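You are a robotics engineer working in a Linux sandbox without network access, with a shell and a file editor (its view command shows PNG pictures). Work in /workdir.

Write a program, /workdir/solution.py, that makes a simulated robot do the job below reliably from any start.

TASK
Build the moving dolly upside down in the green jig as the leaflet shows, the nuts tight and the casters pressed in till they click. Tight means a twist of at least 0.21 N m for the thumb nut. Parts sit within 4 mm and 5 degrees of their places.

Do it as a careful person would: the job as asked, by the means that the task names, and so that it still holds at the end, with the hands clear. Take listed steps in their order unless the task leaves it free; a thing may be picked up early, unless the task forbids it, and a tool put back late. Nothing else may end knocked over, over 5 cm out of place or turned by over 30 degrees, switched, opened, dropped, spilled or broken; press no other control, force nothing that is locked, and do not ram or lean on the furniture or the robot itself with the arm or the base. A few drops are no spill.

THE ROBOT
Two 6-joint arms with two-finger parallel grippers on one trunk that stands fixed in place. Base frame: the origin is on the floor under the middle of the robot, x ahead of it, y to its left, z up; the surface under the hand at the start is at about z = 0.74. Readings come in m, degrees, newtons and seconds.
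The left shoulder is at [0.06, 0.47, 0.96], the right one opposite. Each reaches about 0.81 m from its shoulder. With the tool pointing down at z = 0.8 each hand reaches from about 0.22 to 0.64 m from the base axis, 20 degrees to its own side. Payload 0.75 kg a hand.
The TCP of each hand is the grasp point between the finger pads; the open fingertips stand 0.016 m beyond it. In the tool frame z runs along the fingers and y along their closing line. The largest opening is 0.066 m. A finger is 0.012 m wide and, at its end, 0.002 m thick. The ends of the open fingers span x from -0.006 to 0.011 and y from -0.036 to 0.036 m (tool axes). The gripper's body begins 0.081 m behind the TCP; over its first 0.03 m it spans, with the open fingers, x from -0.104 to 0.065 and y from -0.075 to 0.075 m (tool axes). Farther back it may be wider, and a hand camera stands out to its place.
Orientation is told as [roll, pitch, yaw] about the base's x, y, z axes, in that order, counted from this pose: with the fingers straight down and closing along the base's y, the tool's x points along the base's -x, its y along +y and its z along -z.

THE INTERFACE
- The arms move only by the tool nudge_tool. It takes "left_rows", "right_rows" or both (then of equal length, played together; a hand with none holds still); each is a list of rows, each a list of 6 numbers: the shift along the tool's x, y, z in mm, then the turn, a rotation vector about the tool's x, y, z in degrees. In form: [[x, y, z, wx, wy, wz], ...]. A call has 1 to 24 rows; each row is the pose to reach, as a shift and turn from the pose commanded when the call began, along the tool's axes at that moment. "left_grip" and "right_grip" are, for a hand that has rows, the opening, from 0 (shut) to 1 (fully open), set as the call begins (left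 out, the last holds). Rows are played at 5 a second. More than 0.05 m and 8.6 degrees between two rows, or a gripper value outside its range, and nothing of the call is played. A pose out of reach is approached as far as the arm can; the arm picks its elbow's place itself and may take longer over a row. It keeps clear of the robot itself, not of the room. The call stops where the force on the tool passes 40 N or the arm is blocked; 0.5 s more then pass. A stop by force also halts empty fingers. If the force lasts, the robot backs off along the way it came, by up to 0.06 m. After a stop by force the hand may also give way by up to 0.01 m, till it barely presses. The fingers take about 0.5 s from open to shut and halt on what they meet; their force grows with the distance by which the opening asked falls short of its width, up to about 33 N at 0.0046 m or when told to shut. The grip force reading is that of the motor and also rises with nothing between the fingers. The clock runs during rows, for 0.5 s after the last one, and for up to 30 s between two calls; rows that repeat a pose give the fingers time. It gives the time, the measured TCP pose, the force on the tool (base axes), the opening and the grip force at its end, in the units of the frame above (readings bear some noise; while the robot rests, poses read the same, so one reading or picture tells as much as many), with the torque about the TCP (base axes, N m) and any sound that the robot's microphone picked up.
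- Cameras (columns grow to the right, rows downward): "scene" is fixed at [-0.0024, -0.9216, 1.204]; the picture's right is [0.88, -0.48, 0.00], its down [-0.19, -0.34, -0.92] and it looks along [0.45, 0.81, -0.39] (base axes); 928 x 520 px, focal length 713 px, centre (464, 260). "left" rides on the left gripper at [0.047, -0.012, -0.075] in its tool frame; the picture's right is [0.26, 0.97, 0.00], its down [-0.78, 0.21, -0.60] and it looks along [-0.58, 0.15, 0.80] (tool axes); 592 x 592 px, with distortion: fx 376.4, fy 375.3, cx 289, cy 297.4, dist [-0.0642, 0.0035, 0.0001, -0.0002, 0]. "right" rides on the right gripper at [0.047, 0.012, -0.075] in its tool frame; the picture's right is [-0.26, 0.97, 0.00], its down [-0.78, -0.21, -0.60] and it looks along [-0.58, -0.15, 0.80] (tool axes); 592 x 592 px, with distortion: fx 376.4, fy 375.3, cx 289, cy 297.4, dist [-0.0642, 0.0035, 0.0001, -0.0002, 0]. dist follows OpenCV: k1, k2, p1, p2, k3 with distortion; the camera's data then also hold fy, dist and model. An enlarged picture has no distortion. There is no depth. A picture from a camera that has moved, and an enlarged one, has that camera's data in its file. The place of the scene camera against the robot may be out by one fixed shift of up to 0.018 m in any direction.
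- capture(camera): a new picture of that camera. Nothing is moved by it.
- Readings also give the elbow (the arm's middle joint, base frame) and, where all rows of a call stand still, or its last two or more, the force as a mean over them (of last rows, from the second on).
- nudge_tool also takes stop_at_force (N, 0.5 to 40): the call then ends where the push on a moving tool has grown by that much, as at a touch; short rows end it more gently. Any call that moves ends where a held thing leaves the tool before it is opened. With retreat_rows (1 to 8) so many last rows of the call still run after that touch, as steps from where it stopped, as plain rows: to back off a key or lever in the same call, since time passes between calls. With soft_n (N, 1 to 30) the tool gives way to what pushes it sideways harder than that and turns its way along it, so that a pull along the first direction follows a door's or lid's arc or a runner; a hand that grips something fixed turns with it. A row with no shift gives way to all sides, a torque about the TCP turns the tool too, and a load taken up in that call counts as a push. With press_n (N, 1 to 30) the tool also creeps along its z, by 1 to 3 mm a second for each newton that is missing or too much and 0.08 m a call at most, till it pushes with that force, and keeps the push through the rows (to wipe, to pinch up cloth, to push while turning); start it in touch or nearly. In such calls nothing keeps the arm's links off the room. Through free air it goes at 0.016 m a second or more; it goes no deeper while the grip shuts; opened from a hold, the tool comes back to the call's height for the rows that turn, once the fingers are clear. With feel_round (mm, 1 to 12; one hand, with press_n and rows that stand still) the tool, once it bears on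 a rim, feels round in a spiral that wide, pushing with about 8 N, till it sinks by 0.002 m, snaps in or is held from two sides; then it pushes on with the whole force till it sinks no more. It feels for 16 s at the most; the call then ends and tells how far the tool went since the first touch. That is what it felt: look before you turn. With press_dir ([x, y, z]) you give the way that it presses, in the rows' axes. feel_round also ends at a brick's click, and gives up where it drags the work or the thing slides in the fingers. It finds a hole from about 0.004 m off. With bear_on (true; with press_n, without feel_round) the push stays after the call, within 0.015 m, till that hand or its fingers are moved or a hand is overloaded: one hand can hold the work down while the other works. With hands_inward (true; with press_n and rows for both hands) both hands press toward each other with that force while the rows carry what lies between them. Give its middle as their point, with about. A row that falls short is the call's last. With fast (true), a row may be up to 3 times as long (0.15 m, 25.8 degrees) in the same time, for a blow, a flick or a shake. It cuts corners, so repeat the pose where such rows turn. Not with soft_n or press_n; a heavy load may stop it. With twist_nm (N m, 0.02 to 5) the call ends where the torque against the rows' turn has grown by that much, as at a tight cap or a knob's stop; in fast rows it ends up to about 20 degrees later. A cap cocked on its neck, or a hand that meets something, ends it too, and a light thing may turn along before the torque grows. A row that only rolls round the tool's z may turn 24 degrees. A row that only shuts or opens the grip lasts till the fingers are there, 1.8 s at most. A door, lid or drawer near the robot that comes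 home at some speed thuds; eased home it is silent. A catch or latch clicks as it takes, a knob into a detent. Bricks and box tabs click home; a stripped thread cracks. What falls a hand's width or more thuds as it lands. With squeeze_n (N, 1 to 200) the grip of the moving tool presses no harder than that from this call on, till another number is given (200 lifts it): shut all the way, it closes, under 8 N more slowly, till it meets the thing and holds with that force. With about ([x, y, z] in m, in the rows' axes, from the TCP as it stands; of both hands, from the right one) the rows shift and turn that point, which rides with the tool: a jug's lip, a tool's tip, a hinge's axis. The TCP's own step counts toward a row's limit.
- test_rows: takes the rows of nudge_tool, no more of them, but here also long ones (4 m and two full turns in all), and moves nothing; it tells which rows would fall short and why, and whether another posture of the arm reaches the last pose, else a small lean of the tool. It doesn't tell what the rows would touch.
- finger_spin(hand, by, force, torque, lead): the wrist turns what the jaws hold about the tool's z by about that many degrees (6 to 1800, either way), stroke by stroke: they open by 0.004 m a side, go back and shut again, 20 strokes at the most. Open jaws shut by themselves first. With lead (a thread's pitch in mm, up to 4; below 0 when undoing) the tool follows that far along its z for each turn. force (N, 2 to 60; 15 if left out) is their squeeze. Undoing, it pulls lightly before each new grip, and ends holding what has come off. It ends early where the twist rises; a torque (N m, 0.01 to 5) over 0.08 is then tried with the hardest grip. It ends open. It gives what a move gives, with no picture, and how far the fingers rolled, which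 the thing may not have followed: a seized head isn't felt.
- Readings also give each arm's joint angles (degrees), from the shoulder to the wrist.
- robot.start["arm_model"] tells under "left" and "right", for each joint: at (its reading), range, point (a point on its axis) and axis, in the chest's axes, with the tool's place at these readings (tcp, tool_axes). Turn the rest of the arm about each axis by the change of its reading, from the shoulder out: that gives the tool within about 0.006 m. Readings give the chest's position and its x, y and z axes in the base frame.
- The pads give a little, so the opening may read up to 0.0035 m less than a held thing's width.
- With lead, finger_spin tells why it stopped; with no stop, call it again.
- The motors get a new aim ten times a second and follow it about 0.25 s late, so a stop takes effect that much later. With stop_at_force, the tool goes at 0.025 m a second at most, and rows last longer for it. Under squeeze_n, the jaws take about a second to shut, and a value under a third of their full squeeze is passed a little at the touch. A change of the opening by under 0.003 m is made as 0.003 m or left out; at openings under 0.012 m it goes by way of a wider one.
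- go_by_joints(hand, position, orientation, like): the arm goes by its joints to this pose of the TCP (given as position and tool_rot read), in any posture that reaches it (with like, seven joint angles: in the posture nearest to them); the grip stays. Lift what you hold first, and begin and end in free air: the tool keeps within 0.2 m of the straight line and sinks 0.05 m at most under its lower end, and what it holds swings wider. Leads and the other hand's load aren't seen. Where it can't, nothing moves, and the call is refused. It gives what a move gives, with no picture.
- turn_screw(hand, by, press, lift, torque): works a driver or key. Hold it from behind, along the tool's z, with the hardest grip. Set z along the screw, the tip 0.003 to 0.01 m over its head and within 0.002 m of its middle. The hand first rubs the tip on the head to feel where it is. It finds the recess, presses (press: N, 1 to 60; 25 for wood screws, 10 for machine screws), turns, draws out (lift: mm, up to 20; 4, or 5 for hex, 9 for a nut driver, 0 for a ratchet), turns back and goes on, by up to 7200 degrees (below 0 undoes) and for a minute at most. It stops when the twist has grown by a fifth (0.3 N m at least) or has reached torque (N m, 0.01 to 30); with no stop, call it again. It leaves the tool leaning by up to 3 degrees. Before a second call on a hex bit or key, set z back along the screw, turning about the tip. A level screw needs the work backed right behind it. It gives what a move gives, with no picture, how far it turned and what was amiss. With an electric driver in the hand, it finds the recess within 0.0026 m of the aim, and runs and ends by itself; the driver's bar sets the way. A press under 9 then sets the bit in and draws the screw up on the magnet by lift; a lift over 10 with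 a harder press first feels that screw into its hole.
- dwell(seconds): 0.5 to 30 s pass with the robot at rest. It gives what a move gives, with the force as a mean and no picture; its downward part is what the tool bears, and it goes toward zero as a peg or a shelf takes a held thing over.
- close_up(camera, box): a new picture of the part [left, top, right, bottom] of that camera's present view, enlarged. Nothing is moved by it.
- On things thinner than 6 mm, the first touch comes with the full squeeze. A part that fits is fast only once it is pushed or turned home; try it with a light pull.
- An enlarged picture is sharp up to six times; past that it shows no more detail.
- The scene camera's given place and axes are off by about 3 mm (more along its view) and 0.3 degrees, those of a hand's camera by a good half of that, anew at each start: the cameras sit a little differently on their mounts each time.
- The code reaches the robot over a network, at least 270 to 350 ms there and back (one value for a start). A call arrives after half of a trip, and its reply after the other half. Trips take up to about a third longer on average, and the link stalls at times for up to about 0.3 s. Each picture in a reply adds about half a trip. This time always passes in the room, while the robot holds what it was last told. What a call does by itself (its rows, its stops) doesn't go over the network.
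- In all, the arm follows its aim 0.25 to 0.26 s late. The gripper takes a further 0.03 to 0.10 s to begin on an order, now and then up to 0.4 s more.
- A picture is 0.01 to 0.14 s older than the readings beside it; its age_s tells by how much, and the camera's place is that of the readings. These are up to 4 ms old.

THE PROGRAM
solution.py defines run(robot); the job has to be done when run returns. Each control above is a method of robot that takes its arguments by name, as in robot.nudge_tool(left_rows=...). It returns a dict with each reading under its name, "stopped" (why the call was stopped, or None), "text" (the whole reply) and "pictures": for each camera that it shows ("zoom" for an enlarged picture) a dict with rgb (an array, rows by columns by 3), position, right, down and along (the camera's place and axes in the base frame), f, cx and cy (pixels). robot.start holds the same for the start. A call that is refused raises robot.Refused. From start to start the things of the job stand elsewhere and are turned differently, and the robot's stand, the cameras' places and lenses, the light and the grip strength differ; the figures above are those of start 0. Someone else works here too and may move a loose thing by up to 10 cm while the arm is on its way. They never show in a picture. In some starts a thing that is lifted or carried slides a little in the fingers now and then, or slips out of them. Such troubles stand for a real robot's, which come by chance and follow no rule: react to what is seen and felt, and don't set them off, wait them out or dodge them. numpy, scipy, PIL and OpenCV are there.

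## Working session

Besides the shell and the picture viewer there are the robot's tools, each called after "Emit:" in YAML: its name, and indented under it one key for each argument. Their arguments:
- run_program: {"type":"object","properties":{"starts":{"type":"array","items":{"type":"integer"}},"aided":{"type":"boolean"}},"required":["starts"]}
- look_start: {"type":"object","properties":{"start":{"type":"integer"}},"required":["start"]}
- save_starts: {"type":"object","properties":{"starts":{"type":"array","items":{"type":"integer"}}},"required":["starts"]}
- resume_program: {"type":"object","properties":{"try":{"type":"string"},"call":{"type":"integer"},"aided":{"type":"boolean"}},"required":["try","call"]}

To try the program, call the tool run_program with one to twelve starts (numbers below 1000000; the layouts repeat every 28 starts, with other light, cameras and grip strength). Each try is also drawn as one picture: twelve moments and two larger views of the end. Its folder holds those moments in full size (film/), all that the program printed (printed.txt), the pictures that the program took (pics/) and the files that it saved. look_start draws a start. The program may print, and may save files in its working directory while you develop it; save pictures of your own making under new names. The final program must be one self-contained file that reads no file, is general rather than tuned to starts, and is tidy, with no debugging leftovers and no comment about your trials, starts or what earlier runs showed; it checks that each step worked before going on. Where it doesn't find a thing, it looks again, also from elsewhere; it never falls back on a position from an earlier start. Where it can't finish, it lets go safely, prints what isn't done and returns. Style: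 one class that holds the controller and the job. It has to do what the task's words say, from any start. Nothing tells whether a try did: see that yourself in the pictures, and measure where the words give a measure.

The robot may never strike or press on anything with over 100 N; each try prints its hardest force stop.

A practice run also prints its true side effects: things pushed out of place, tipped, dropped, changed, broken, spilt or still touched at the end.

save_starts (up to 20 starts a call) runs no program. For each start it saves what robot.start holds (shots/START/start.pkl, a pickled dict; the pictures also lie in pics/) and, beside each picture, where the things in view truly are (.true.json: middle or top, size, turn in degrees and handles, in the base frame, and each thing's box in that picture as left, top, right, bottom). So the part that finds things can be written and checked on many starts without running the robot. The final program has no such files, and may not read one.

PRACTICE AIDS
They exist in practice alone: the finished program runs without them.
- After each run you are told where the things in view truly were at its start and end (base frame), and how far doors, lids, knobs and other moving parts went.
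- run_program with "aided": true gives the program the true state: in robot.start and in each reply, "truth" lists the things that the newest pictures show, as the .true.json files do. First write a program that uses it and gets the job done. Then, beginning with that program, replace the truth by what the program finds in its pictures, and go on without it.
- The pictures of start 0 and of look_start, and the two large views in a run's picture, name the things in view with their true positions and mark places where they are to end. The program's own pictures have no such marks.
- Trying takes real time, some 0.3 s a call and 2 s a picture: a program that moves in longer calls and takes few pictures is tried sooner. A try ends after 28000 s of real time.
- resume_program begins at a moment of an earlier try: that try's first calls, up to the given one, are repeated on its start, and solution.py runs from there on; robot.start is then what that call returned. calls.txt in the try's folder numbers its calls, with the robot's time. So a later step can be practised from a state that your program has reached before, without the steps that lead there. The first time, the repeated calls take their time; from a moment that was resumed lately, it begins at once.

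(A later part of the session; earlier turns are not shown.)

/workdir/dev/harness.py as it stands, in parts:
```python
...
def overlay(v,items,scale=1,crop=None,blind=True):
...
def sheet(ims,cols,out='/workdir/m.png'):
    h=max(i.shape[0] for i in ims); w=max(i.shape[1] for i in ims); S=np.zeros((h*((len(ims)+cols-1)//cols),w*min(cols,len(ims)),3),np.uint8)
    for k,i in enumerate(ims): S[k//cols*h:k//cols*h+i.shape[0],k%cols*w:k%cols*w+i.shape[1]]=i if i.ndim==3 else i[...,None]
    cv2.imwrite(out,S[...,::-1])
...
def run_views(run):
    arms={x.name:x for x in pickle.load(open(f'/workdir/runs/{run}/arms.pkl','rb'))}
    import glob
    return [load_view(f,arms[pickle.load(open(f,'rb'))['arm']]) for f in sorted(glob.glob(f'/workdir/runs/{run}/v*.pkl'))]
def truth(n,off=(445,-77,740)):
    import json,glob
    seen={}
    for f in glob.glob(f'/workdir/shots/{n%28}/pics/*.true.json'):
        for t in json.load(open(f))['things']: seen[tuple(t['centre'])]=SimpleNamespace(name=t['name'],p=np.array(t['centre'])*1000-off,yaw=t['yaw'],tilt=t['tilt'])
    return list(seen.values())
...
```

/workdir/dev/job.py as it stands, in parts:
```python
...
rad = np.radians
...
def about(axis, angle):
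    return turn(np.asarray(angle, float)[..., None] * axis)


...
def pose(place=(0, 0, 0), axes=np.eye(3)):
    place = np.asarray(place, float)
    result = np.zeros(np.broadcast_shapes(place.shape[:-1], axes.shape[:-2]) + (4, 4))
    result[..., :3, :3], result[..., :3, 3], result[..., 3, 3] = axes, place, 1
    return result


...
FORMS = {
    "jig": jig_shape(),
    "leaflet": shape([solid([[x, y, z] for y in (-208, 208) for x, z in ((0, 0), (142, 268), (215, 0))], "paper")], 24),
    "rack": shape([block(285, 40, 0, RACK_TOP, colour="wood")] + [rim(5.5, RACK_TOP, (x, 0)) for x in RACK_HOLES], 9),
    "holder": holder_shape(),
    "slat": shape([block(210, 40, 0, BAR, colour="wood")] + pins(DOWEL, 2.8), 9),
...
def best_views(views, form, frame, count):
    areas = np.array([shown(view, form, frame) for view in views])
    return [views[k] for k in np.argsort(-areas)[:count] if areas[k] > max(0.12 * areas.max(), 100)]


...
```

```bash
cd /workdir && cat dev/src/e_class.py
```

```text
COUNTS = {"board": 2, "rack": 1, "rail": 2, "slat": 1, "holder": 1, "caster": 4, "nut": 4, "washer": 4}

SEARCH = [(0, 0), (0, 0)] + [(0.65 * np.sqrt(k) * np.cos(2.4 * k), 0.65 * np.sqrt(k) * np.sin(2.4 * k)) for k in range(2, 16)]


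class Trouble(Exception):
    """A step did not go as planned."""


class Builder:
    """Drives both arms and builds the dolly."""

    def __init__(self, robot):
        self.robot = robot
        self.reading = robot.start
        self.dice = np.random.default_rng(0)
        self.things, self.rooms = [], []
        self.arms = [self.new_arm("right", -1), self.new_arm("left", 1)]
        self.right, self.left = self.arms

    def note(self, *words):
        pass

    # ------------------------------------------------------------ readings and motion

    def new_arm(self, name, side):
        start = self.robot.start
        base = 1000 * (np.array(start["arm_model"][name]["point"][1]) + start["chest position"])
        arm = SimpleNamespace(name=name, side=side, base=base, shoulder=base - [450, 0, 740],
                              errors=np.zeros(len(ERROR_SPREAD)), doubt=np.diag(ERROR_SPREAD ** 2),
                              sightings=[], sent=None, way=np.zeros(6), trim=np.zeros(6), held=None, aim=None,
                              table=np.log([135, 115, 100]))
        arm.mount = inverse(pose(base) @ forward(self.joints(arm))) @ camera_reading(start["pictures"][name])
        arm.fingers = inverse(arm.mount)
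        return arm

    def call(self, control, **arguments):
        reply = getattr(self.robot, control)(**arguments)
        if "left_position" in reply:
            self.reading = reply
        return reply

    def joints(self, arm):
        """The arm's joints, from their own readings and from the finer reading of the tool."""
        coarse = rad(self.reading[arm.name + "_joint angles"])[[0, 1, 3, 4, 5, 6]]
        coarse[[0, 3, 5]] *= -arm.side
        axes = Rotation.from_euler("xyz", self.reading[arm.name + "_tool_rot"], degrees=True).as_matrix()
        tool = pose(1000 * np.array(self.reading[arm.name + "_position"]) - arm.base, axes * [-1, 1, -1])

        def miss(joints):
            return step_to(forward(joints), tool) / np.r_[[0.12] * 3, rad([0.04] * 3)]

        rates = slopes(miss, coarse, [1e-5] * 6)
        return coarse - np.linalg.solve(rates.T @ rates + np.eye(6) / rad(0.15) ** 2, rates.T @ miss(coarse))

    def tool(self, arm):
        return tool_frame(arm, self.joints(arm))

    def opening(self, arm):
        return 1000 * self.reading[arm.name + "_width"]

    def anchor(self, arm):
        """Tells the arm outright to stay where it is, so that its command is known again."""
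        joints = self.joints(arm)
        arm.sent = joints - sag(joints)
        frame, like = forward(arm.sent), np.degrees(arm.sent)
        like[[0, 3, 5]] *= -arm.side
        angles = Rotation.from_matrix(frame[:3, :3] * [-1, 1, -1]).as_euler("xyz", degrees=True)
        self.call("go_by_joints", hand=arm.name, position=((frame[:3, 3] + arm.base) / 1000).tolist(),
                  orientation=angles.tolist(), like=np.insert(like, 2, 0).tolist())

    def send(self, arm, commands, grip=None, **options):
        """Plays joint commands as rows. Returns the last reply."""
        if grip is not None:
            options[arm.name + "_grip"] = float(np.clip(grip / 66, 0, 1))
        rows = []
        for command in commands:
            last = rows[-1] if rows else arm.sent
            step = step_to(forward(command), forward(last))
            parts = int(max(norm(step[:3]) / 46, norm(step[3:]) / rad(8))) + 1
            rows += list(np.linspace(last, command, parts + 1)[1:])
        for first in range(0, len(rows), 24):
            batch = np.array(rows[first:first + 24])
            relative = inverse(forward(arm.sent)) @ forward(batch)
            options[arm.name + "_rows"] = np.c_[relative[:, :3, 3], np.degrees(turn_vector(relative[:, :3, :3]))].tolist()
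            reply = self.call("nudge_tool", **options)
            arm.sent = batch[-1]
            if reply["stopped"] or "out of reach" in reply["text"]:
                self.anchor(arm)
                raise Trouble(f"the {arm.name} arm was stopped: {reply['stopped'] or 'out of reach'}")
        return reply

    def play(self, arm, path, grip=None, rest=1, **options):
        """Moves through postures, leading each joint by its sag and friction."""
        commands, extreme = [], self.joints(arm)
        for joints in path:
            change = joints - extreme
            onward = (change * arm.way > 0) | (np.abs(change) > rad(0.05))
            arm.way, extreme = np.where(onward, np.sign(change), arm.way), np.where(onward, joints, extreme)
            commands.append(joints - sag(joints) + 0.8 * FRICTION * arm.way + arm.trim)
        commands, arm.aim = np.array(commands), path[-1]
        commands[:, 2] = np.maximum(commands[:, 2], CRANK + rad(3))
        return self.send(arm, np.r_[commands, commands[[-1] * rest]], grip, **options)

    def glide(self, arm, frame, stride=8.0, grip=None, **options):
        """Moves the tool along a straight line."""
        start = self.tool(arm)
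        step = step_to(frame, start)
        count = int(max(norm(step[:3]), 200 * norm(step[3:])) / stride) + 1
        frames = moved(start, np.arange(1, count + 1)[:, None] / count * step)
        return self.play(arm, joints_for(arm, frames), grip, **options)

    def ramp(self, arm, tool, pivot, opening, up=Z):
        """A way down to a pose on which the hand also swings a little about a point.

        The swing keeps all large joints sliding, so that their friction cannot deflect that point.
        Returns the postures as a function of heights and of a step to the side.
        """
        def frames(swings, heights, aside):
            return moved(moved(pose(pivot), aside), np.concatenate(np.broadcast_arrays(
                heights[:, None] * up, np.clip(heights, 0, 20)[:, None] * swings), -1)) @ pose(-pivot) @ tool

        swings = rad(0.22) * circle(1, 0, sides=12)
        start, end = (frames(swings, np.array([height]), np.zeros(6)) for height in (18.0, 0.0))
        change = np.abs(joints_for(arm, start) - joints_for(arm, end))[:, :3] / rad([0.9, 1.8, 1.8])
        cost = strain(joints_for(arm, start)) / 4 - 3 * np.minimum(change, 1.3).min(1) - np.minimum(hand_gap(self.room(), start, opening), 4)
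        return lambda heights, aside=np.zeros(6): joints_for(arm, frames(swings[cost.argmin()], np.array(heights, float), aside))

    def follow(self, arm, path, gain=0.8, **options):
        """Plays a path that ends in free air and learns how far the arm falls short."""
        self.play(arm, path, **options)
        self.note("follow", step_to(self.tool(arm), tool_frame(arm, path[-1])))
        arm.trim = arm.trim + gain * (path[-1] - self.joints(arm))

    def room(self, *without):
        """The relief of all that stands on the table."""
        things = [thing for thing in self.things if not any(thing is other for other in without + tuple(arm.held for arm in self.arms))]
        key = [(id(thing), thing.frame.tobytes()) for thing in things]
        self.rooms = [entry for entry in self.rooms if entry[0] != key][-1:] + [
            next((entry for entry in self.rooms if entry[0] == key), None) or (key, relief(things))]
        return self.rooms[-1][1]

    def gaps(self, arm, tools, opening):
        """The clearance of the hand, and of what it holds, at each pose."""
        room = self.room()
        gaps = hand_gap(room, tools, opening)
        if arm.held:
            gaps = np.minimum(gaps, clearance(room, carry(tools @ arm.inside, arm.held.form.hull)).min(1))
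        return gaps

    def go(self, arm, goal, grip=None):
        """Moves to a posture by a way that clears the room."""
        start, opening = self.joints(arm), max(grip or 0, self.opening(arm))
        count = int(np.abs(goal - start).max() / rad(2)) + 3
        line = tool_frame(arm, np.linspace(start, goal, count))
        points = HAND_POINTS + opening * HAND_WAYS
        if arm.held:
            points = np.r_[points, carry(arm.inside, arm.held.form.hull)]
        lowest = carry(line, points)[..., 2].min(1)
        inward = unit((arm.shoulder + arm.errors[:3] - line[:, :3, 3]) * [1, 1, 0])
        bulge = np.sin(np.linspace(0, np.pi, count))[:, None].clip(0) ** 0.5 * inward
        wanted = min(15, self.gaps(arm, line[[0, -1]], opening).min() - 1)
        best = -np.inf, None
        for floor, pull in ((0, 0), (45, 0), (75, 0), (75, 60), (105, 0), (105, 70), (145, 0), (145, 70), (145, 140), (210, 120)):
            high = shifted(line, np.maximum(floor - lowest, 0)[:, None] * Z + pull * bulge)
            way = np.r_[[start], np.clip(joints_for(arm, high), LOWEST, HIGHEST), [goal]]
            fine = self.paced(arm, way, 7)
            gaps = self.gaps(arm, tool_frame(arm, fine), opening)
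            spare = (gaps - np.minimum(15, wanted + 2 * np.minimum(np.arange(len(fine)), np.arange(len(fine))[::-1]))).min()
            if spare > best[0] + 1:
                best = spare, way, gaps.min()
            if spare >= 0:
                break
        if best[2] < min(wanted, 2):
            raise Trouble(f"the {arm.name} arm has no clear way")
        arm.trim = np.zeros(6)
        self.play(arm, self.paced(arm, best[1], 28 if arm.held else 38), grip)

    @staticmethod
    def paced(arm, way, stride):
        """Postures along a way, a row apart, starting and ending gently."""
        frames = tool_frame(arm, way)
        steps = step_to(frames[1:], frames[:-1])
        effort = np.maximum(norm(steps[:, :3], axis=1), 290 * norm(steps[:, 3:], axis=1))
        effort = np.maximum(effort, 200 * np.abs(np.diff(way, axis=0)).max(1)) + 1e-6
        done = np.r_[0, np.cumsum(effort)]
        speed = np.ones(int(done[-1] / stride) + 2)
        speed[[0, -1]] = 0.5
        marks = np.cumsum(speed) / speed.sum() * done[-1]
        return np.stack([np.interp(marks, done, column) for column in way.T], 1)

    # ------------------------------------------------------------ looking

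    def look(self, arm):
        picture = self.call("capture", camera=arm.name)["pictures"][arm.name]
        view = develop(picture)
        view.joints, view.opening, view.arm = self.joints(arm), self.opening(arm), arm.name
        self.mount_view(arm, view)
        colour = table_colour(view)
        view.table = arm.table = arm.table if colour is None else colour
        return view

    @staticmethod
    def mount_view(arm, view):
        """Gives a view its place and masks the fingers."""
        bodies = [part(side, view.opening) for part in (finger_blade, finger_root) for side in (-1, 1)]
        margin = 3 if arm.sightings else 14
        view.blind = view.outside | silhouette(seen_from(view, inverse(arm.fingers)), [b.corners for b in bodies], margin)
        view.frame = camera_frame(arm, view.joints)

    def vantage(self, arm, target, distance, along=-Z, roll=None):
        """A posture, clear of everything, from which the camera shows the target between the fingertips and the top."""
        count, along = 2000, unit(np.asarray(along, float))
        sight = unit(along + 0.5 * self.dice.standard_normal((count, 3)) * self.dice.random((count, 1)))
        farther = 1 + 0.6 * self.dice.random(count) ** 3
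        axes = about(sight, self.dice.uniform(-np.pi, np.pi, count)) @ swing(unit(np.array([0, -0.33, 1])), sight)
        tools = pose(target - distance * farther[:, None] * sight, axes) @ arm.fingers
        joints = joints_for(arm, tools)
        cost = strain(joints) + 12 * (1 - sight @ along) + 5 * farther + 0.3 * np.abs(joints - self.joints(arm)).max(1)
        if roll is not None:
            cost += 2 * (joints[:, 5] - roll) ** 2
        for group in np.array_split(np.argsort(cost), 10):
            good = group[(self.gaps(arm, tools[group], 66) > 15) & (cost[group] < 40)]
            if len(good):
                return joints[good[0]]
        raise Trouble(f"the {arm.name} arm cannot get a view")

    def view_of(self, arm, target, distance, along=-Z, roll=None):
        self.go(arm, self.vantage(arm, np.asarray(target, float), distance, along, roll), None if arm.held else 66)
        return self.look(arm)

    def park(self, arm):
        rest = rad([10 * arm.side, -35, 125, 0, 85, 0])
        if np.abs(self.joints(arm) - rest).max() > rad(5):
            self.go(arm, rest)

    def use(self, arm):
        """Gets the other arm out of the way."""
        self.park(self.left if arm is self.right else self.right)

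    def sight_jig(self, arm, view):
        """Finds the jig in a view and corrects the arm's errors by it. Returns whether it did."""
        def apparent(errors):
            return step_to(view.frame @ inverse(camera_frame(arm, view.joints, errors)), np.eye(4))

        rates = slopes(apparent, arm.errors, 1e-4 * ERROR_SPREAD)
        spread = rates @ arm.doubt @ rates.T + loose(1.5, 1.5, 0.2, 0.2)
        frame = np.eye(4)
        if np.trace(spread[:3, :3]) > 30:
            frame = search(JIG, frame, [view], spread, colour_maps(JIG, [view]), rounds=14, count=240)
        found = fit(JIG, frame, [view], spread, prior=np.eye(4), reaches=(14, 9, 5, 3), slack=0)
        self.note("jig", found.quality, found.count, step_to(frame, np.eye(4)), step_to(found.frame, np.eye(4)))
        if found.quality < 0.45 or found.count < 150:
            return False
        noise = inverse(found.information / 3 + 1e-3 * inverse(spread)) + loose(0.3, 0.3, 0.05, 0.05)
        arm.sightings.append(SimpleNamespace(joints=view.joints, relative=inverse(view.frame) @ found.frame,
                                             frame=np.eye(4), scale=np.linalg.cholesky(inverse(noise)).T))
        self.note("adjust", adjust(arm))
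        return True

    def sight_fingers(self, arm, views):
        """Finds where the fingers are from the camera: they alone stay dark in all views."""
        blades = shape([finger_blade(side, views[0].opening) for side in (-1, 1)], 20)
        blades.edges = blades.edges[blades.edges[:, [2, 5]].max(1) > 0]
        view = seen_from(views[0], arm.mount)
        view.tone, view.blind = np.minimum(np.max([v.tone for v in views], 0), 175), view.outside
        found = fit(blades, np.eye(4), [view], loose(2, 2, 0.1, 0.1), reaches=(28, 16, 8, 4), slack=0)
        self.note("fingers", found.quality, found.frame)
        arm.fingers = inverse(arm.mount) @ found.frame
        adjust(arm)

    def calibrate(self, arm):
        """Looks at the jig from many postures to learn the arm's errors. Returns the views."""
        self.use(arm)
        views = []
        for x, y, distance, lean, roll in ((0, 20, 400, (0.3, 0), 0), (0, 0, 330, (0.1, 0.3), 50), (0, 40, 260, (0.5, 0.3), -60),
                                           (-30, 80, 240, (0.3, -0.3), -130), (0, 0, 300, (0, 0), 140), (40, 60, 220, (0.1, 0.5), 90),
                                           (-40, 60, 230, (0.7, 0.7), 0), (0, -60, 260, (-0.2, 0.6), -100)):
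            along = [lean[0], -arm.side * lean[1], -1]
            views.append(self.view_of(arm, [x, y * arm.side, 0], distance, along, rad(roll) * arm.side))
            self.sight_jig(arm, views[-1])
        if len(arm.sightings) < 5:
            raise Trouble(f"the {arm.name} camera does not find the jig")
        self.sight_fingers(arm, views)
        for view in views:
            self.mount_view(arm, view)
        return views

    # ------------------------------------------------------------ finding things

    def add(self, kind, frame, form=None):
        self.things.append(SimpleNamespace(kind=kind, form=form or FORMS[kind], frame=frame, home=None, score=1.0))
        return self.things[-1]

    def forget(self, thing):
        self.things = [other for other in self.things if other is not thing]

    def visible(self, *without):
        """The things that can hide others."""
        return [thing for thing in self.things if thing.kind in FORMS and thing.kind != "leaflet"
                and not any(thing is other for other in without)]

    def survey(self):
        """Calibrates both arms and finds everything on the table."""
        unknown = self.add("unknown", np.eye(4), shape([block(720, 1200, 0, 75, (70, 0)), solid(
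            [[x, y, z] for y in (-300, 300) for x, z in ((190, 0), (335, 290), (460, 290), (460, 0))])], 200))
        self.add("neighbour", np.eye(4), shape([block(800, 120, 0, 90, (70, 600)), block(800, 60, 0, 200, (70, 640))], 200))
        self.add("jig", np.eye(4))
        for arm in self.arms:
            self.anchor(arm)
        views = self.calibrate(self.right)
        views.append(self.view_of(self.right, [280, -40, 90], 400, [1, 0.2, -0.8]))
        for x, y in ((150, 0), (-120, -120), (-110, -340), (50, -380), (220, -400), (220, -250), (60, -230)):
            views.append(self.view_of(self.right, [x, y, 0], 320))
        between = pose(self.left.base - self.right.base)
        self.left.errors[:6] = step_to(shoulder_frame(self.right, self.right.errors) @ between, pose(self.left.shoulder))
        self.left.doubt[:6, :6] = loose(20, 15, 0.5, 2)
        views += self.calibrate(self.left)[:4]
        for x, y in ((-90, 250), (110, 250), (110, 430), (-90, 430)):
            views.append(self.view_of(self.left, [x, y, 0], 340))
        self.forget(unknown)
        leaflet = find_leaflet(views)
        self.note("leaflet", leaflet.frame, leaflet.quality)
        self.add("leaflet", leaflet.frame)
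        self.table = table_top(views) & (self.room(*self.visible())[::PLAN_STEP, ::PLAN_STEP, 0] <= 0)
        self.area = cv2.dilate(np.uint8(self.table), np.ones((7, 7), np.uint8)) > 0
        for kind, count in COUNTS.items():
            for found in sightings(kind, views, self.area, (0,), self.visible(), count)[:count]:
                if found.score > 0.15:
                    self.add(kind, found.frame).score = found.score
                    self.note(kind, found.frame, found.score)

    def refit(self, thing, views, spread, reaches=(9, 5, 3)):
        """Fits a thing to some views near where it is thought to be."""
        near = [other for other in self.visible(thing) if touching(other, thing.frame[:3, 3], thing.form.size + 80)]
        found = fit(thing.form, thing.frame, views, spread, near, reaches=reaches, slack=0.7 * (len(views) > 1))
        self.note("refit", thing.kind, found.quality, found.count, found.frame, step_to(found.frame, thing.frame))
        return found

    # ------------------------------------------------------------ handling

    def choose(self, thing, goals, stations=None):
        """The arm, the tool's pose and the grip's width for the next move of a thing, and where that move ends."""
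        grips, turns, room = GRIPS[thing.kind], SYMMETRY[thing.kind], self.room(thing)

        def table(arm, frames, chosen):
            cost = efforts(arm, room, (frames[:, None] @ turns).reshape(-1, 4, 4), grips.poses[chosen], grips.widths[chosen])
            return cost.reshape(len(frames), len(turns), -1)

        every = np.arange(len(grips.costs))
        here = [table(arm, thing.frame[None], every)[0] + grips.costs for arm in self.arms]
        there = [2 * table(arm, goals, every).min((0, 1)) + grips.costs for arm in self.arms]
        plans = [((first + last).min(), arm, first + last, goals) for arm, first, last in zip(self.arms, here, there)]
        if stations is not None and min(plan[0] for plan in plans) > 7:
            stations = stations()
            onward = np.full(len(stations), np.inf)
            for arm, last in zip(self.arms, there):
                chosen = np.argsort(last)[:24]
                if np.isfinite(last.min()) and len(stations):
                    onward = np.minimum(onward, (table(arm, stations, chosen).min(1) + last[chosen]).min(1))
            useful = np.argsort(onward)[:min(60, np.isfinite(onward).sum())]
            for arm, first in zip(self.arms, here):
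                chosen = np.argsort(first.min(0))[:40]
                if np.isfinite(first.min()) and len(useful):
                    rest = table(arm, stations[useful], chosen).min(1) + onward[useful, None] + 5
                    total = np.full(first.shape, np.inf)
                    total[:, chosen] = first[:, chosen] + rest.min(0)
                    best = (first[:, chosen].min(0) + rest).min(1).argmin()
                    plans.append((total.min(), arm, total, stations[useful[[best]]]))
        cost, arm, total, ends = min(plans, key=lambda plan: plan[0])
        self.note("plans", np.array([plan[0] for plan in plans]))
        if not np.isfinite(cost):
            raise Trouble(f"no arm can take the {thing.kind} where it has to go")
        way, grip = np.unravel_index(total.argmin(), total.shape)
        return arm, turns[way] @ grips.poses[grip], grips.widths[grip], ends

    def parking(self, thing):
        """Poses in which a thing can be set down for a while."""
        room, frames = self.room(thing), []
        inner = cv2.erode(np.uint8(self.table), np.ones((13, 13), np.uint8)) > 0
        long = thing.form.size > 100
        for x in range(-160, 181, 20):
            for y in range(-420, 401, 20):
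                for yaw in (0, np.pi / 2) if long else (0,):
                    frame = pose([x, y, -thing.form.corners[:, 2].min()], about(Z, yaw))
                    cells = ((carry(frame, thing.form.corners)[:, :2] - CORNER) / PLAN_STEP).astype(int)
                    if inner[tuple(np.clip(cells, 0, np.array(inner.shape) - 1).T)].all():
                        level = resting_height(room, thing.form, frame)
                        if level is not None and (level < 1 or level > 30):
                            frames.append(shifted(frame, level * Z))
        return np.array(frames).reshape(-1, 4, 4)

    def jaw_gap(self, thing, tool, width):
        """The opening that leaves as much room outside the fingers as inside."""
        openings = np.minimum(width + np.array([5, 7, 10, 14]), 66)
        outside = hand_gap(self.room(thing), np.tile(tool, (4, 1, 1)), openings)
        return openings[np.argmax(np.minimum((openings - width) / 2, outside + 1 + (outside > 3.5) * 9))]

    def pick(self, arm, thing, grip, width):
        """Takes a thing, lifts it and measures how it sits in the fingers."""
        self.use(arm)
        tool = thing.frame @ grip
        up = unit(Z - tool[2, 1] * tool[:3, 1])
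        low = top_of(thing) - spot(tool, TIP)[2] if thing.form.size < 100 else 14
        high = next((h for h in range(int(low) + 25, 130, 10) if self.gaps(arm, shifted(tool, h * up)[None], 66)[0] > 8), 130)
        self.go(arm, joints_for(arm, shifted(tool, high * up)), 66)
        found = self.refit(thing, [self.look(arm)], loose(2, 0.5, 0.7, 2))
        if found.quality < 0.42:
            raise Trouble(f"the {thing.kind} is not where it was")
        thing.frame = found.frame
        tool = thing.frame @ grip
        opening = self.jaw_gap(thing, tool, width)
        way = self.ramp(arm, tool, spot(tool, TIP), opening, up)
        self.follow(arm, way(np.linspace(high, low + 6, 5)[1:]), grip=opening)
        self.follow(arm, way(np.linspace(low + 6, 7, 4)[1:]))
        self.follow(arm, way([4, 1.5, 0]))
        self.grip(arm, 0)
        self.note("closed", self.opening(arm), self.reading[arm.name + "_gripper_force"], step_to(tool, self.tool(arm)))
        arm.held, arm.inside, arm.width = thing, inverse(self.tool(arm)) @ thing.frame, width
        if not self.holding(arm):
            arm.held = None
            self.grip(arm, opening)
            self.glide(arm, shifted(tool, high * up))
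            raise Trouble(f"the fingers missed the {thing.kind}")
        self.glide(arm, shifted(tool, 30 * up), 5)
        self.check_hold(arm)

    def grip(self, arm, opening, **options):
        self.send(arm, [arm.sent] * 2, opening, **options)

    def holding(self, arm):
        return arm.width - 6 < self.opening(arm) < arm.width + 5

    def check_hold(self, arm):
        """Measures how the held thing sits in the fingers. Returns the view."""
        thing = arm.held
        view = self.look(arm)
        tool = view.frame @ arm.fingers
        thing.frame = tool @ arm.inside
        found = fit(thing.form, thing.frame, [view], loose(2, 2, 3, 2), reaches=(14, 9, 5, 3), slack=0)
        self.note("held", thing.kind, self.opening(arm), found.quality, found.count, found.frame, step_to(found.frame, thing.frame))
        if not self.holding(arm) or found.quality < 0.35:
            arm.held = None
            raise Trouble(f"the {thing.kind} has slipped")
        thing.frame, arm.inside = found.frame, inverse(tool) @ found.frame
        return view

    def bring(self, arm, goals, height):
        """Carries the held thing to some height above the easiest of its goals. Returns that goal."""
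        frames = (goals[:, None] @ SYMMETRY[arm.held.kind]).reshape(-1, 4, 4)
        cost = efforts(arm, self.room(), frames, inverse(arm.inside)[None], np.array([arm.width]), 30)[:, 0]
        cost += 0.05 * np.abs(joints_for(arm, frames @ inverse(arm.inside)) - self.joints(arm)).max(1)
        self.note("bring", cost.min(), frames[cost.argmin()])
        if not np.isfinite(cost.min()):
            raise Trouble(f"the {arm.held.kind} cannot be brought to its place in this grip")
        goal = frames[cost.argmin()]
        self.go(arm, joints_for(arm, shifted(goal, height * Z) @ inverse(arm.inside)))
        return goal

    def let_go(self, arm):
        """Opens the fingers and lifts them clear."""
        thing, tool = arm.held, self.tool(arm)
        thing.frame, arm.held = tool @ arm.inside, None
        self.grip(arm, self.jaw_gap(thing, tool, arm.width))
        up = unit(Z - tool[2, 1] * tool[:3, 1])
        self.glide(arm, shifted(tool, (min(top_of(thing) - spot(tool, TIP)[2], 60) + 25) * up))

    def set_down(self, arm, goals):
        goal = self.bring(arm, goals, 25)
        self.check_hold(arm)
        way = self.ramp(arm, goal @ inverse(arm.inside), goal[:3, 3], arm.width)
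        self.follow(arm, way([20, 14, 8]))
        self.play(arm, way([5, 2, 0, -2]))
        self.let_go(arm)

    def fetch(self, thing, goals):
        """Gets a thing into a hand that can take it to one of the goals, by way of a stop if need be."""
        for _ in range(4):
            arm, grip, width, ends = self.choose(thing, goals, lambda: self.parking(thing))
            self.note("fetch", thing.kind, arm.name, grip, ends[0])
            self.pick(arm, thing, grip, width)
            if ends is goals:
                return arm
            self.set_down(arm, ends)
        raise Trouble(f"the {thing.kind} does not get within reach")

    def sighted(self, arm, view, goal, base):
        """A goal on some base, corrected by where a view shows that base."""
        near = [other for other in self.visible(base) if touching(other, goal[:3, 3], 200)]
        spread = pivoted(loose(0.8, 0.4, 0.15, 0.2), goal[:3, 3] - base.frame[:3, 3])
        found = fit(base.form, base.frame, [view], spread, near, reaches=(7, 4, 3), slack=0)
        seen = found.frame @ inverse(base.frame) @ goal
        self.note("sighted", base.kind, found.quality, found.count, step_to(seen, goal))
        return seen if found.quality > 0.45 and found.count > 40 else goal

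    def height_over(self, arm, goal):
        """How far the highest end of the held thing is above its goal."""
        self.check_hold(arm)
        ends = np.outer([-1, 1], X) * min(arm.held.form.size - 20, 100) * (arm.held.form.size > 100)
        self.note("over", step_to(arm.held.frame, goal))
        return (carry(arm.held.frame, ends) - carry(goal, ends))[:, 2].max()

    def lower_in(self, arm, goal, depth):
        """Lowers the held thing until it has passed the mouth of its guides, some depth above its goal."""
        entry = shifted(goal, depth * Z)
        for attempt, (x, y) in enumerate(SEARCH):
            way = self.ramp(arm, entry @ inverse(arm.inside), entry[:3, 3], arm.width)
            aside = np.array([x, y, 0, 0, 0, 0])
            self.follow(arm, way([6, 14, 17, 14, 11] if attempt else [22, 18, 14, 11], aside))
            self.follow(arm, way([9, 7, 5], aside), 0.6)
            self.play(arm, way([3, 1, -1, -3, -5], aside))
            if self.height_over(arm, goal) < depth - 2.5:
                return
        raise Trouble(f"the {arm.held.kind} does not go in")

    def work_down(self, arm, goal):
        """Brings the held thing down its guides to its goal, rocking it where it catches."""
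        self.glide(arm, shifted(goal, -1.5 * Z) @ inverse(arm.inside), 4)
        for radius in (2, 3.5, 5, 5, 7, 0):
            height = self.height_over(arm, goal)
            if height < 2.5:
                return
            tool, angle = shifted(goal, (height - 1) * Z) @ inverse(arm.inside), np.arange(18) * 0.7 + radius
            path = joints_for(arm, shifted(tool, radius * np.c_[np.cos(angle), np.sin(angle), 0 * angle]))
            self.play(arm, path + pushing(arm, path[0], -2 * Z, tool[:3, 3]))
            self.glide(arm, shifted(goal, max(height - 8, -1.5) * Z) @ inverse(arm.inside), 4)
            if step_to(self.tool(arm) @ arm.inside, goal)[2] < height - 5:
                self.glide(arm, shifted(goal, -1.5 * Z) @ inverse(arm.inside), 4)
        raise Trouble(f"the {arm.held.kind} does not go down")
```

```bash
cd /workdir && cat dev/harness.py; cat dev/sol_bars.py; cat dev/mk.py; cat dev/plot.py; cat dev/plan0.py; cat runs/021_start5/log.txt | tail -60
```

```text
import os
os.environ.setdefault('OPENBLAS_NUM_THREADS','1')
import sys,pickle,time,traceback
import job
from job import *
np.set_printoptions(precision=2,suppress=True,linewidth=200)
def fmt(w):
    if isinstance(w,(float,np.floating)): return '%.2f'%w
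    if isinstance(w,np.ndarray):
        if w.shape==(4,4): return '<%.1f %.1f %.1f | %.1f %.1f %.1f>'%(*w[:3,3],*Rotation.from_matrix(w[:3,:3]).as_euler('xyz',degrees=True))
        if w.shape==(6,): return '[%.1f %.1f %.1f | %.2f %.2f %.2f]'%(*w[:3],*np.degrees(w[3:]))
    return str(w)
class Dev(Builder):
    def __init__(s,robot):
        s.f=open('log.txt','w',buffering=1); s.n=0; s.t0=time.process_time(); s.calls=[]
        super().__init__(robot)
    def note(s,*w): print('%4d %6.1f c%.0f'%(s.n,s.reading['t'],time.process_time()-s.t0),*[fmt(x) for x in w],file=s.f)
    def call(s,control,**k):
        r=super().call(control,**k); s.n+=1
        s.calls.append((s.n,control,k,{a:b for a,b in r.items() if a!='pictures'}))
        for l in r.get('text','').split('\n'):
            if control!='capture' and not l.startswith(('t:','left_','right_','chest','left joints','right joints')) and l.strip(): s.note('  >>',control,l[:300])
        return r
    def send(s,arm,commands,grip=None,**k):
        r=super().send(arm,commands,grip,**k); s.moves=getattr(s,'moves',[]); s.moves.append((s.n,arm.name,np.array(commands),s.joints(arm))); return r
    def look(s,arm):
        v=super().look(arm); v.n=s.n
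        pickle.dump(dict(jpg=cv2.imencode('.png',v.rgb)[1],joints=v.joints,opening=v.opening,arm=v.arm,frame=v.frame,focal=v.focal,fingers=arm.fingers,table=v.table),open('v%04d.pkl'%s.n,'wb'))
        return v
    def mark(s,label):
        st={k:v for k,v in vars(s).items() if k not in('robot','f','calls','rooms','reading','t0')}
        os.makedirs('/workdir/ck',exist_ok=True)
        pickle.dump(st,open('/workdir/ck/%s.pkl'%s.key(s.reading),'wb')); s.note('MARK',label,'call',s.n); print('MARK',label,s.n) if s.loud else 0
    loud=False
    @staticmethod
    def key(r): return '%.1f_%.2f_%.2f'%(r['t'],r['left_position'][0],r['right_position'][1])
    @classmethod
    def open(c,robot):
        import glob
        if robot.start['t']<1: return c(robot),False
        s=c.__new__(c); s.robot=robot; s.reading=robot.start; s.f=open('log.txt','w',buffering=1); s.t0=time.process_time(); s.calls=[]; s.rooms=[]
        def d(f):
            t,a,b=map(float,os.path.basename(f)[:-4].split('_')); return abs(t-robot.start['t'])+300*abs(a-robot.start['left_position'][0])+300*abs(b-robot.start['right_position'][1])
        f=min(glob.glob('/workdir/ck/*.pkl'),key=d); vars(s).update(pickle.load(open(f,'rb'))); s.note('resumed',f,d(f))
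        for t in s.things:
            if t.kind in FORMS: t.form=FORMS[t.kind]
        return s,True
    def dump(s):
        pickle.dump(s.calls,open('calls.pkl','wb')); pickle.dump(s.arms,open('arms.pkl','wb')); pickle.dump(getattr(s,'moves',[]),open('moves.pkl','wb'))
def load_view(f,arm=None):
    d=pickle.load(open(f,'rb')); rgb=cv2.imdecode(d['jpg'],1)
    if not hasattr(load_view,'out'):
        load_view.out=develop(pickle.load(open('/workdir/shots/0/start.pkl','rb'))['pictures']['right']).outside
    v=SimpleNamespace(rgb=rgb,tone=np.uint8(cv2.GaussianBlur(15.7*np.sqrt(rgb.astype(np.float32)+8),(0,0),0.6)),focal=d['focal'],lens=np.array([[d['focal'],0,320],[0,d['focal'],320],[0,0,1]]),outside=load_view.out,odds={},frame=d['frame'],joints=d['joints'],opening=d['opening'],arm=d['arm'],n=int(f[-8:-4]))
    a=arm or SimpleNamespace(fingers=d['fingers'])
    bodies=[part(side,v.opening) for part in (finger_blade,finger_root) for side in (-1,1)]
    v.blind=v.outside|silhouette(seen_from(v,inverse(a.fingers)),[b.corners for b in bodies],4)
    if arm: v.frame=camera_frame(arm,v.joints)
    v.table=d.get('table',table_colour(v))
    if v.table is None: v.table=np.log([135,115,100])
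    return v
def overlay(v,items,scale=1,crop=None,blind=True):
    im=v.rgb.copy()
    if blind: im[v.blind]=im[v.blind]//2+np.uint8([0,0,60])
    x0=y0=0
    if crop is not None:
        x0,y0,w=[int(c) for c in crop]; im=cv2.warpAffine(im,np.float32([[1,0,-x0],[0,1,-y0]]),(w,w))
    im=cv2.resize(im,None,fx=scale,fy=scale,interpolation=cv2.INTER_CUBIC if scale>=1 else cv2.INTER_AREA)
    for k,(form,frame) in enumerate(items):
        for p in outline(v,form,frame,step=max(1.5,4/scale)).pixels:
            cv2.circle(im,tuple(int(x) for x in((p-[x0,y0]+.5)*scale-.5)*16),10,(255,0,255) if k%2==0 else (0,255,255),-1,cv2.LINE_AA,4)
    if hasattr(v,'n'): cv2.putText(im,str(v.n),(3,14),0,.45,(255,255,0))
    return im
def sheet(ims,cols,out='/workdir/m.png'):
    h=max(i.shape[0] for i in ims); w=max(i.shape[1] for i in ims); S=np.zeros((h*((len(ims)+cols-1)//cols),w*min(cols,len(ims)),3),np.uint8)
    for k,i in enumerate(ims): S[k//cols*h:k//cols*h+i.shape[0],k%cols*w:k%cols*w+i.shape[1]]=i if i.ndim==3 else i[...,None]
    cv2.imwrite(out,S[...,::-1])
def sharp(form,frame,v,others=(),sig=1.0):
    o=outline(v,form,frame,others,2.5); off,w=nearby_edges(v,o,4)
    return np.array([(w*np.exp(-off**2/2/sig**2)).max(1,initial=0).sum(),len(off)])
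def tune(make,par,views,frames,keys,spread,steps=(1,.5,.25),others=None,priors=None):
    par=dict(par); others=others or [()]*len(views); priors=priors or list(frames)
    for st in steps:
        form=make(**par); frames=[fit(form,T,[v],spread,o,prior=P,reaches=(5,3),slack=0).frame for v,T,o,P in zip(views,frames,others,priors)]
        for k in keys:
            def sc(x):
                form=make(**{**par,k:x}); s=sum(sharp(form,T,v,o,max(1,st*1.5)) for v,T,o in zip(views,frames,others)); return s[0]/s[1]**.7
            xs=par[k]+st*np.array([0,-1,1,-2,2]); S=[sc(x) for x in xs]; par[k]=round(float(xs[np.argmax(S)]),2)
        print(par,round(max(S),3),flush=True)
    return par,frames
def tune2(make,par,groups,keys,spread,reaches=(8,6,4,3,3),slack=.5):
    """groups: list of [frame, prior, views, others]; make returns list of parts"""
    par=dict(par); P=len(keys)
    def pts(par): return np.vstack([p.corners if p.planes is not None else p.edges[:,:3] for p in make(**par)])
    for reach in reaches:
        form=shape(make(**par),10); C=pts(par); dC=np.stack([(pts({**par,k:par[k]+.01})-C)/.01 for k in keys],-1)
        E=form.edges; ia=norm(E[:,None,:3]-C,axis=2).argmin(1); ib=norm(E[:,None,3:6]-C,axis=2).argmin(1)
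        H=np.eye(P)*1.0; g=np.zeros(P); Q=[]
        for G in groups:
            f=fit(form,G[0],G[2],spread,G[3],prior=G[1],reaches=(reach,),slack=slack); G[0]=T=f.frame; Q.append(f.quality)
            n=P+6+2*len(G[2]); h=np.zeros((n,n)); b=np.zeros(n); h[P:P+6,P:P+6]=4*inverse(spread); b[P:P+6]=h[P:P+6,P:P+6]@step_to(G[1],T)
            for k,v in enumerate(G[2]):
                h[P+6+2*k:P+8+2*k,P+6+2*k:P+8+2*k]=np.eye(2)*4/(slack*v.focal/norm(v.frame[:3,3]-T[:3,3])+1e-3)**2
                o=outline(v,form,T,G[3],2.5)
                if len(o.points)<5: continue
                off,w=nearby_edges(v,o,reach+2); w=w*np.exp(-.5*(off/(reach/2.2))**2); W=w.sum(1); r=(w*off).sum(1)/(W+1e-9); W=W/(W+.15)
                run=E[:,3:6]-E[:,:3]; s=np.clip(((o.points[:,None]-E[:,:3])*run).sum(2)/(run*run).sum(1),0,1); e=norm(E[:,:3]+s[...,None]*run-o.points[:,None],axis=2).argmin(1); s=s[np.arange(len(e)),e][:,None,None]
                wd=carry(T,o.points); rate=((project(v,wd+.01*np.eye(3)[:,None])-o.pixels)*o.across).sum(2).T*100
                J=np.zeros((len(e),n)); J[:,:P]=np.einsum('ni,nip->np',rate@T[:3,:3],(1-s)*dC[ia[e]]+s*dC[ib[e]]); J[:,P:P+6]=np.c_[rate,np.cross(wd-T[:3,3],rate)]; J[:,P+6+2*k:P+8+2*k]=o.across
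                h+=J.T@(J*W[:,None]); b+=J.T@(W*r)
            S=h[:P,P:]@inverse(h[P:,P:]); H+=h[:P,:P]-S@h[P:,:P]; g+=b[:P]-S@b[P:]
        d=np.linalg.solve(H,g)*1.3
        for k,x in zip(keys,d): par[k]=round(float(par[k]+x),2)
    print({k:par[k] for k in keys},'q',np.round(Q,2),flush=True)
    return par
def run_views(run):
    arms={x.name:x for x in pickle.load(open(f'/workdir/runs/{run}/arms.pkl','rb'))}
    import glob
    return [load_view(f,arms[pickle.load(open(f,'rb'))['arm']]) for f in sorted(glob.glob(f'/workdir/runs/{run}/v*.pkl'))]
def truth(n,off=(445,-77,740)):
    import json,glob
    seen={}
    for f in glob.glob(f'/workdir/shots/{n%28}/pics/*.true.json'):
        for t in json.load(open(f))['things']: seen[tuple(t['centre'])]=SimpleNamespace(name=t['name'],p=np.array(t['centre'])*1000-off,yaw=t['yaw'],tilt=t['tilt'])
    return list(seen.values())
def near_views(V,p,dmax=330,r=0):
    return [v for v in V if norm(v.frame[:3,3]-p)<dmax and (p-v.frame[:3,3])@v.frame[:3,2]>30 and (np.abs(project(v,p)-320)<290+r).all() and (r or not lookup(v.blind,project(v,p)))]
def crop(v,p,size,items,px=280,blind=False):
    w=size*v.focal/((p-v.frame[:3,3])@v.frame[:3,2]); c=project(v,p); w=max(int(w),8); return overlay(v,items,px/w,(c[0]-w/2,c[1]-w/2,w),blind)
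import sys; sys.path.insert(0,'/workdir/dev')
from harness import *
def run(robot):
    b,resumed=Dev.open(robot)
    try:
        if not resumed:
            b.survey(); b.park(b.left); b.mark('survey')
        of=lambda k:[t for t in b.things if t.kind==k]
        rails=sorted(of('rail'),key=lambda t:t.frame[1,3]); boards=sorted(of('board'),key=lambda t:t.frame[1,3])
        for thing,goal,depth in [(rails[0],pose([0,-100,12]),7.7),(of('slat')[0],pose([0,0,12]),7.7),(rails[1],pose([0,100,12]),7.7),
                           (boards[0],pose([78,0,33],about(Z,np.pi/2)),33.5),(boards[1],pose([-78,0,33],about(Z,np.pi/2)),33.5)]:
            if thing.home is not None: continue
            arm=b.fetch(thing,goal[None])
            g=b.bring(arm,goal[None],depth+24)
            g=b.sighted(arm,b.check_hold(arm),g,of('jig')[0])
            b.lower_in(arm,g,depth)
            b.work_down(arm,g)
            b.let_go(arm); thing.home=g
            thing.frame=b.refit(thing,[b.look(arm)],loose(2,1,1,1)).frame
            b.mark('placed '+thing.kind)
        for a in b.arms: b.park(a)
    except Trouble as e: b.note('TROUBLE',e); print(e)
    finally: b.dump()
import glob
open('/workdir/dev/job.py','w').write(''.join(open(f).read() for f in sorted(glob.glob('/workdir/dev/src/[a-z]_*.py'))))
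import numpy as np,cv2
COL=[(0,0,0),(0,0,255),(0,160,0),(255,0,0),(0,160,200),(200,0,200),(128,128,128)]
def plot(series,w=1200,h=260,title='',ylim=None):
    im=np.full((h,w,3),255,np.uint8); a=np.concatenate([np.asarray(s) for s in series]); lo,hi=ylim or (a.min(),a.max()); hi+=1e-6
    for y in np.linspace(lo,hi,5): r=int(h-12-(y-lo)/(hi-lo)*(h-24)); cv2.line(im,(40,r),(w,r),(225,225,225)); cv2.putText(im,'%.2f'%y,(0,r+4),0,.35,(0,0,0))
    for s,c in zip(series,COL):
        p=np.c_[45+np.arange(len(s))*(w-50)/len(s),h-12-(np.asarray(s)-lo)/(hi-lo)*(h-24)].astype(np.int32)
        cv2.polylines(im,[p],False,c,1,cv2.LINE_AA)
        for q in p: cv2.circle(im,tuple(int(x) for x in q),2,c,-1)
    cv2.putText(im,title,(50,12),0,.45,(0,0,0)); return im
import sys; sys.path.insert(0,'/workdir/dev')
from harness import *
print(len(HAND_POINTS))
for run in sys.argv[1:]:
    b=Builder.__new__(Builder); b.note=lambda *w:print('  ',*map(fmt,w)); b.things=[]; b.rooms=[]; b.arms=pickle.load(open(f'runs/{run}/arms.pkl','rb')); b.right,b.left=b.arms
    for k,f in pickle.load(open(f'runs/{run}/things.pkl','rb')): b.add(k,f)
    b.table=(PLAN[...,0]>-189)&(PLAN[...,1]>-467)&(PLAN[...,1]<500)&(PLAN[...,0]<230)
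    of=lambda k:[t for t in b.things if t.kind==k]
    rails=sorted(of('rail'),key=lambda t:t.frame[1,3]); boards=sorted(of('board'),key=lambda t:t.frame[1,3])
    for thing,goal in [(rails[0],pose([0,-100,12])),(of('slat')[0],pose([0,0,12])),(rails[1],pose([0,100,12])),(boards[0],pose([78,0,33],about(Z,np.pi/2))),(boards[1],pose([-78,0,33],about(Z,np.pi/2)))]:
        for hop in range(3):
            t=time.time(); G=goal[None]; arm,grip,w,ends=b.choose(thing,G,lambda:b.parking(thing)); print(thing.kind,fmt(thing.frame),arm.name,fmt(grip),fmt(ends[0]),'%.1fs'%(time.time()-t)); thing.frame=ends[0]
            if ends is G: break
  41   86.4 c5 adjust [0.31 0.29]
  43   91.8 c5 jig 0.63 460 [0.0 0.0 0.0 | 0.00 0.00 0.00] [0.5 -2.5 0.6 | -0.07 -0.14 0.06]
  43   91.8 c5 adjust [0.54 0.35 0.4 ]
  45   95.4 c6 jig 0.61 381 [0.0 0.0 0.0 | 0.00 0.00 0.00] [1.3 -0.8 0.9 | -0.17 -0.11 0.03]
  45   95.4 c6 adjust [0.65 0.48 0.37 0.3 ]
  48  105.8 c6 jig 0.62 580 [0.0 0.0 0.0 | 0.00 0.00 0.00] [-0.2 0.2 -0.3 | -0.19 0.14 -0.09]
  48  105.8 c6 adjust [0.7  0.45 0.39 0.4  0.54]
  50  109.6 c6 jig 0.67 614 [0.0 0.0 0.0 | 0.00 0.00 0.00] [0.4 -0.4 0.7 | 0.00 -0.04 -0.02]
  50  109.6 c6 adjust [0.8 0.5 0.4 | 19.74 36.71 26.73]
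  52  114.3 c6 jig 0.61 672 [0.0 0.0 0.0 | 0.00 0.00 0.00] [-1.1 0.8 0.9 | 0.10 0.23 -0.06]
  52  114.3 c6 adjust [0.6  0.56 0.81 0.34 0.75 0.69 1.12]
  54  120.5 c6 jig 0.65 657 [0.0 0.0 0.0 | 0.00 0.00 0.00] [-0.3 -0.1 -0.1 | 0.13 -0.08 -0.05]
  54  120.5 c7 adjust [0.66 0.56 0.74 0.34 0.78 0.64 1.16 0.29]
  54  120.5 c7 fingers 0.71 <1.2 -0.7 0.2 | 0.0 0.0 -0.1>
  62  134.3 c8 leaflet <228.5 32.3 0.3 | -0.1 0.0 -0.9> 0.73
  62  134.3 c10 board <37.4 217.7 -0.2 | 0.3 -0.0 -1.9> 0.79
  62  134.3 c10 board <22.7 299.4 -0.6 | 0.5 0.1 0.1> 0.68
  62  134.3 c10 rack <3.6 -320.3 -0.3 | -0.2 -0.2 0.2> 0.76
  62  134.3 c11 rail <-39.9 -217.7 -0.8 | -0.1 0.0 3.7> 0.71
  62  134.3 c11 rail <-61.2 380.8 -0.2 | 0.3 0.1 3.1> 0.61
  62  134.3 c12 slat <197.4 24.5 -0.3 | 0.3 0.2 89.3> 0.36
  62  134.3 c13 holder <3.6 -415.3 -0.2 | -0.1 -0.3 0.2> 0.58
  62  134.3 c15 caster <116.4 -362.0 15.5 | 92.0 0.3 -107.7> 0.72
  62  134.3 c15 caster <-148.7 -284.7 15.2 | 92.1 0.0 -48.6> 0.63
  62  134.3 c15 caster <241.3 -398.8 14.6 | 92.3 -1.5 -3.1> 0.62
  62  134.3 c15 caster <318.7 -248.6 15.6 | 92.6 -0.5 28.5> 0.61
  62  134.3 c16 nut <171.6 -139.6 7.8 | 1.0 -0.5 -4.4> 0.66
  62  134.3 c16 nut <112.3 -210.8 7.9 | 0.1 0.6 -4.8> 0.66
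  62  134.3 c16 nut <-120.2 -452.8 7.2 | -1.1 0.0 4.3> 0.66
  62  134.3 c16 nut <-148.6 -373.8 7.5 | 0.4 -0.6 -1.3> 0.62
  62  134.3 c17 washer <33.8 -415.1 16.5 | 0.6 0.9 0.0> 0.79
  62  134.3 c17 washer <76.4 -420.3 12.6 | 9.3 -16.6 -1.3> 0.78
  62  134.3 c17 washer <-86.2 -415.0 16.3 | 0.1 -0.4 0.0> 0.76
  62  134.3 c17 washer <233.1 -155.1 5.3 | -6.5 -7.6 0.4> 0.25
  63  148.3 c17 MARK survey call 63
  63  148.3 c17 plans [ 0. inf]
  63  148.3 c17 fetch rail right <3.0 0.0 23.0 | 180.0 0.0 180.0> <0.0 -100.0 12.0 | 0.0 0.0 0.0>
  65  151.8 c18 refit rail 0.72 334 <-38.1 -217.1 -0.1 | -0.3 -0.1 3.7> [1.8 0.6 0.7 | -0.24 -0.11 0.02]
  66  154.5 c18 follow [-0.7 0.7 -0.9 | -0.10 0.07 0.06]
  67  156.2 c18 follow [0.6 -1.8 -0.0 | 0.13 0.12 -0.34]
  68  157.9 c18 follow [-0.4 -0.3 -0.8 | -0.21 0.11 0.03]
  69  159.4 c18 closed 55.60 28.90 [0.3 -0.2 0.8 | 0.10 -0.12 0.07]
  71  161.9 c18 held rail 55.60 0.80 410 <-39.1 -217.2 29.0 | 0.1 -0.0 3.7> [0.5 0.3 0.3 | 0.39 -0.13 -0.04]
  71  161.9 c18 bring 0.02 <0.0 -100.0 12.0 | 0.0 0.0 0.0>
  73  164.9 c18 held rail 55.60 0.79 410 <-2.3 -102.3 39.7 | -0.5 0.4 -0.1> [0.1 -0.0 -0.1 | -0.18 -0.01 0.01]
  73  164.9 c18 sighted jig 0.70 112 [0.3 0.4 0.1 | 0.01 -0.03 -0.08]
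  74  167.4 c18 follow [-1.5 -2.4 -3.5 | -0.14 0.20 -0.05]
  75  169.2 c18 follow [-0.5 -0.1 0.1 | -0.04 0.44 -0.28]
  77  171.3 c18 held rail 55.60 0.80 414 <0.5 -99.5 16.9 | 0.2 2.1 -0.2> [-0.6 0.1 0.1 | 0.16 2.46 -0.06]
  77  171.3 c18 over [0.3 0.1 4.8 | 0.15 2.09 -0.09]
  78  174.1 c18 follow [-0.6 -0.4 0.3 | -0.02 0.03 0.05]
  79  175.8 c18 follow [0.7 -1.1 -0.7 | -0.09 -0.09 -0.09]
  81  177.8 c18 held rail 55.60 0.81 416 <1.0 -98.8 15.0 | 0.0 0.2 -0.0> [-0.2 0.0 0.0 | 0.08 0.59 -0.03]
  81  177.8 c18 over [0.7 0.9 3.0 | 0.00 0.26 0.05]
  83  179.9 c18 held rail 55.60 0.80 415 <1.2 -98.3 12.9 | 0.1 -0.1 -0.1> [0.1 -0.0 -0.0 | -0.04 -0.27 0.01]
  83  179.9 c18 over [0.9 1.3 0.9 | 0.07 -0.10 -0.03]
  86  185.9 c19 refit rail 0.75 334 <0.5 -98.9 12.5 | 0.2 0.0 -0.0> [-0.7 -0.6 -0.4 | 0.12 0.17 0.07]
  86  185.9 c19 MARK placed rail call 86
  86  185.9 c19 plans [inf inf]
  86  185.9 c19 TROUBLE no arm can take the slat where it has to go
```

```bash
cd /workdir && cat > /tmp/a.py <<'E'
import sys; sys.path.insert(0,'/workdir/dev')
from harness import *
V=run_views('021_start5')
for t in truth(5): print(t.name,t.p,t.yaw,t.tilt)
f=pose([197.4,24.5,-.3],about(Z,rad(89.3)))
B=best_views(V,FORMS['slat'],f,6)
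sheet([overlay(v,[(FORMS['slat'],f)],0.7) for v in B],3)
E
python3 /tmp/a.py; cat dev/det2.py
```

```text
middle slat [181.  24.  19.] 0.0 0
carpeted rail [ -39. -218.   27.] -86.0 0
long board [ 38. 217.   9.] -2.0 0
carpeted rail [-60. 380.  27.] 93.0 0
long board [ 24. 298.   9.] 0.0 0
washer [ -85. -416.   17.] -90.0 0
washer [  -9. -417.   13.] -88.0 21
washer [  35. -416.   17.] -90.0 0
washer [  77. -421.   13.] -86.0 19
thumb nut [ 112. -212.    7.] -9.0 0
caster [-157. -298.   15.] -49.0 93
thumb nut [ 172. -141.    7.] -33.0 0
caster [ 102. -362.   15.] -108.0 93
thumb nut [-119. -453.    7.] -125.0 0
caster [ 244. -415.   15.] -3.0 93
thumb nut [-147. -374.    7.] 177.0 0
import sys; sys.path.insert(0,'/workdir/dev')
from harness import *
NAMES={'board':'long board','rail':'carpeted rail','slat':'middle slat','nut':'thumb nut'}
MID={'board':[0,0,9],'rail':[0,0,27],'slat':[0,0,19],'caster':[3.5,0,16]}
for run in sys.argv[1:]:
    n=int(run.split('start')[1]); V=run_views(run)
    if n==0: V=V[:15]+V[27:]
    t0=time.process_time(); T=truth(n)
    things=[SimpleNamespace(kind='jig',form=JIG,frame=np.eye(4))]
    f=find_leaflet(V); things.append(SimpleNamespace(kind='leaflet',form=FORMS['leaflet'],frame=f.frame)); print(run,'leaflet',fmt(f.frame),fmt(f.quality))
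    area=table_top(V); print('  table',PLAN[area].min(0),PLAN[area].max(0)); area=cv2.dilate(np.uint8(area),np.ones((7,7),np.uint8))>0; area&=relief(things[1:])[::3,::3,0]<=0
    for kind,count in (('board',2),('rack',1),('rail',2),('slat',1),('holder',1),('caster',4),('nut',4),('washer',4)):
        F=sightings(kind,V,area,(0,),things,count); out=[]
        for k,f in enumerate(F):
            if f.score<=0: continue
            p=spot(f.frame,MID.get(kind,[0,0,0])); d=min([norm(p-t.p) for t in T if t.name==NAMES.get(kind,kind)]+[99])
            out.append('%s%.2f(p%.1f)%s'%('| '*(k==count),f.score,f.plan,'%.0f'%d if d<20 else '@%d,%d'%tuple(p[:2])))
            if k<count: things.append(SimpleNamespace(kind=kind,form=FORMS[kind],frame=f.frame))
        print(' ',kind,*out[:count+1],end='\n' if kind in('holder','washer') else ';')
    print('  cpu %.1f'%(time.process_time()-t0)); pickle.dump([(t.kind,t.frame) for t in things],open(f'runs/{run}/things.pkl','wb'))
```

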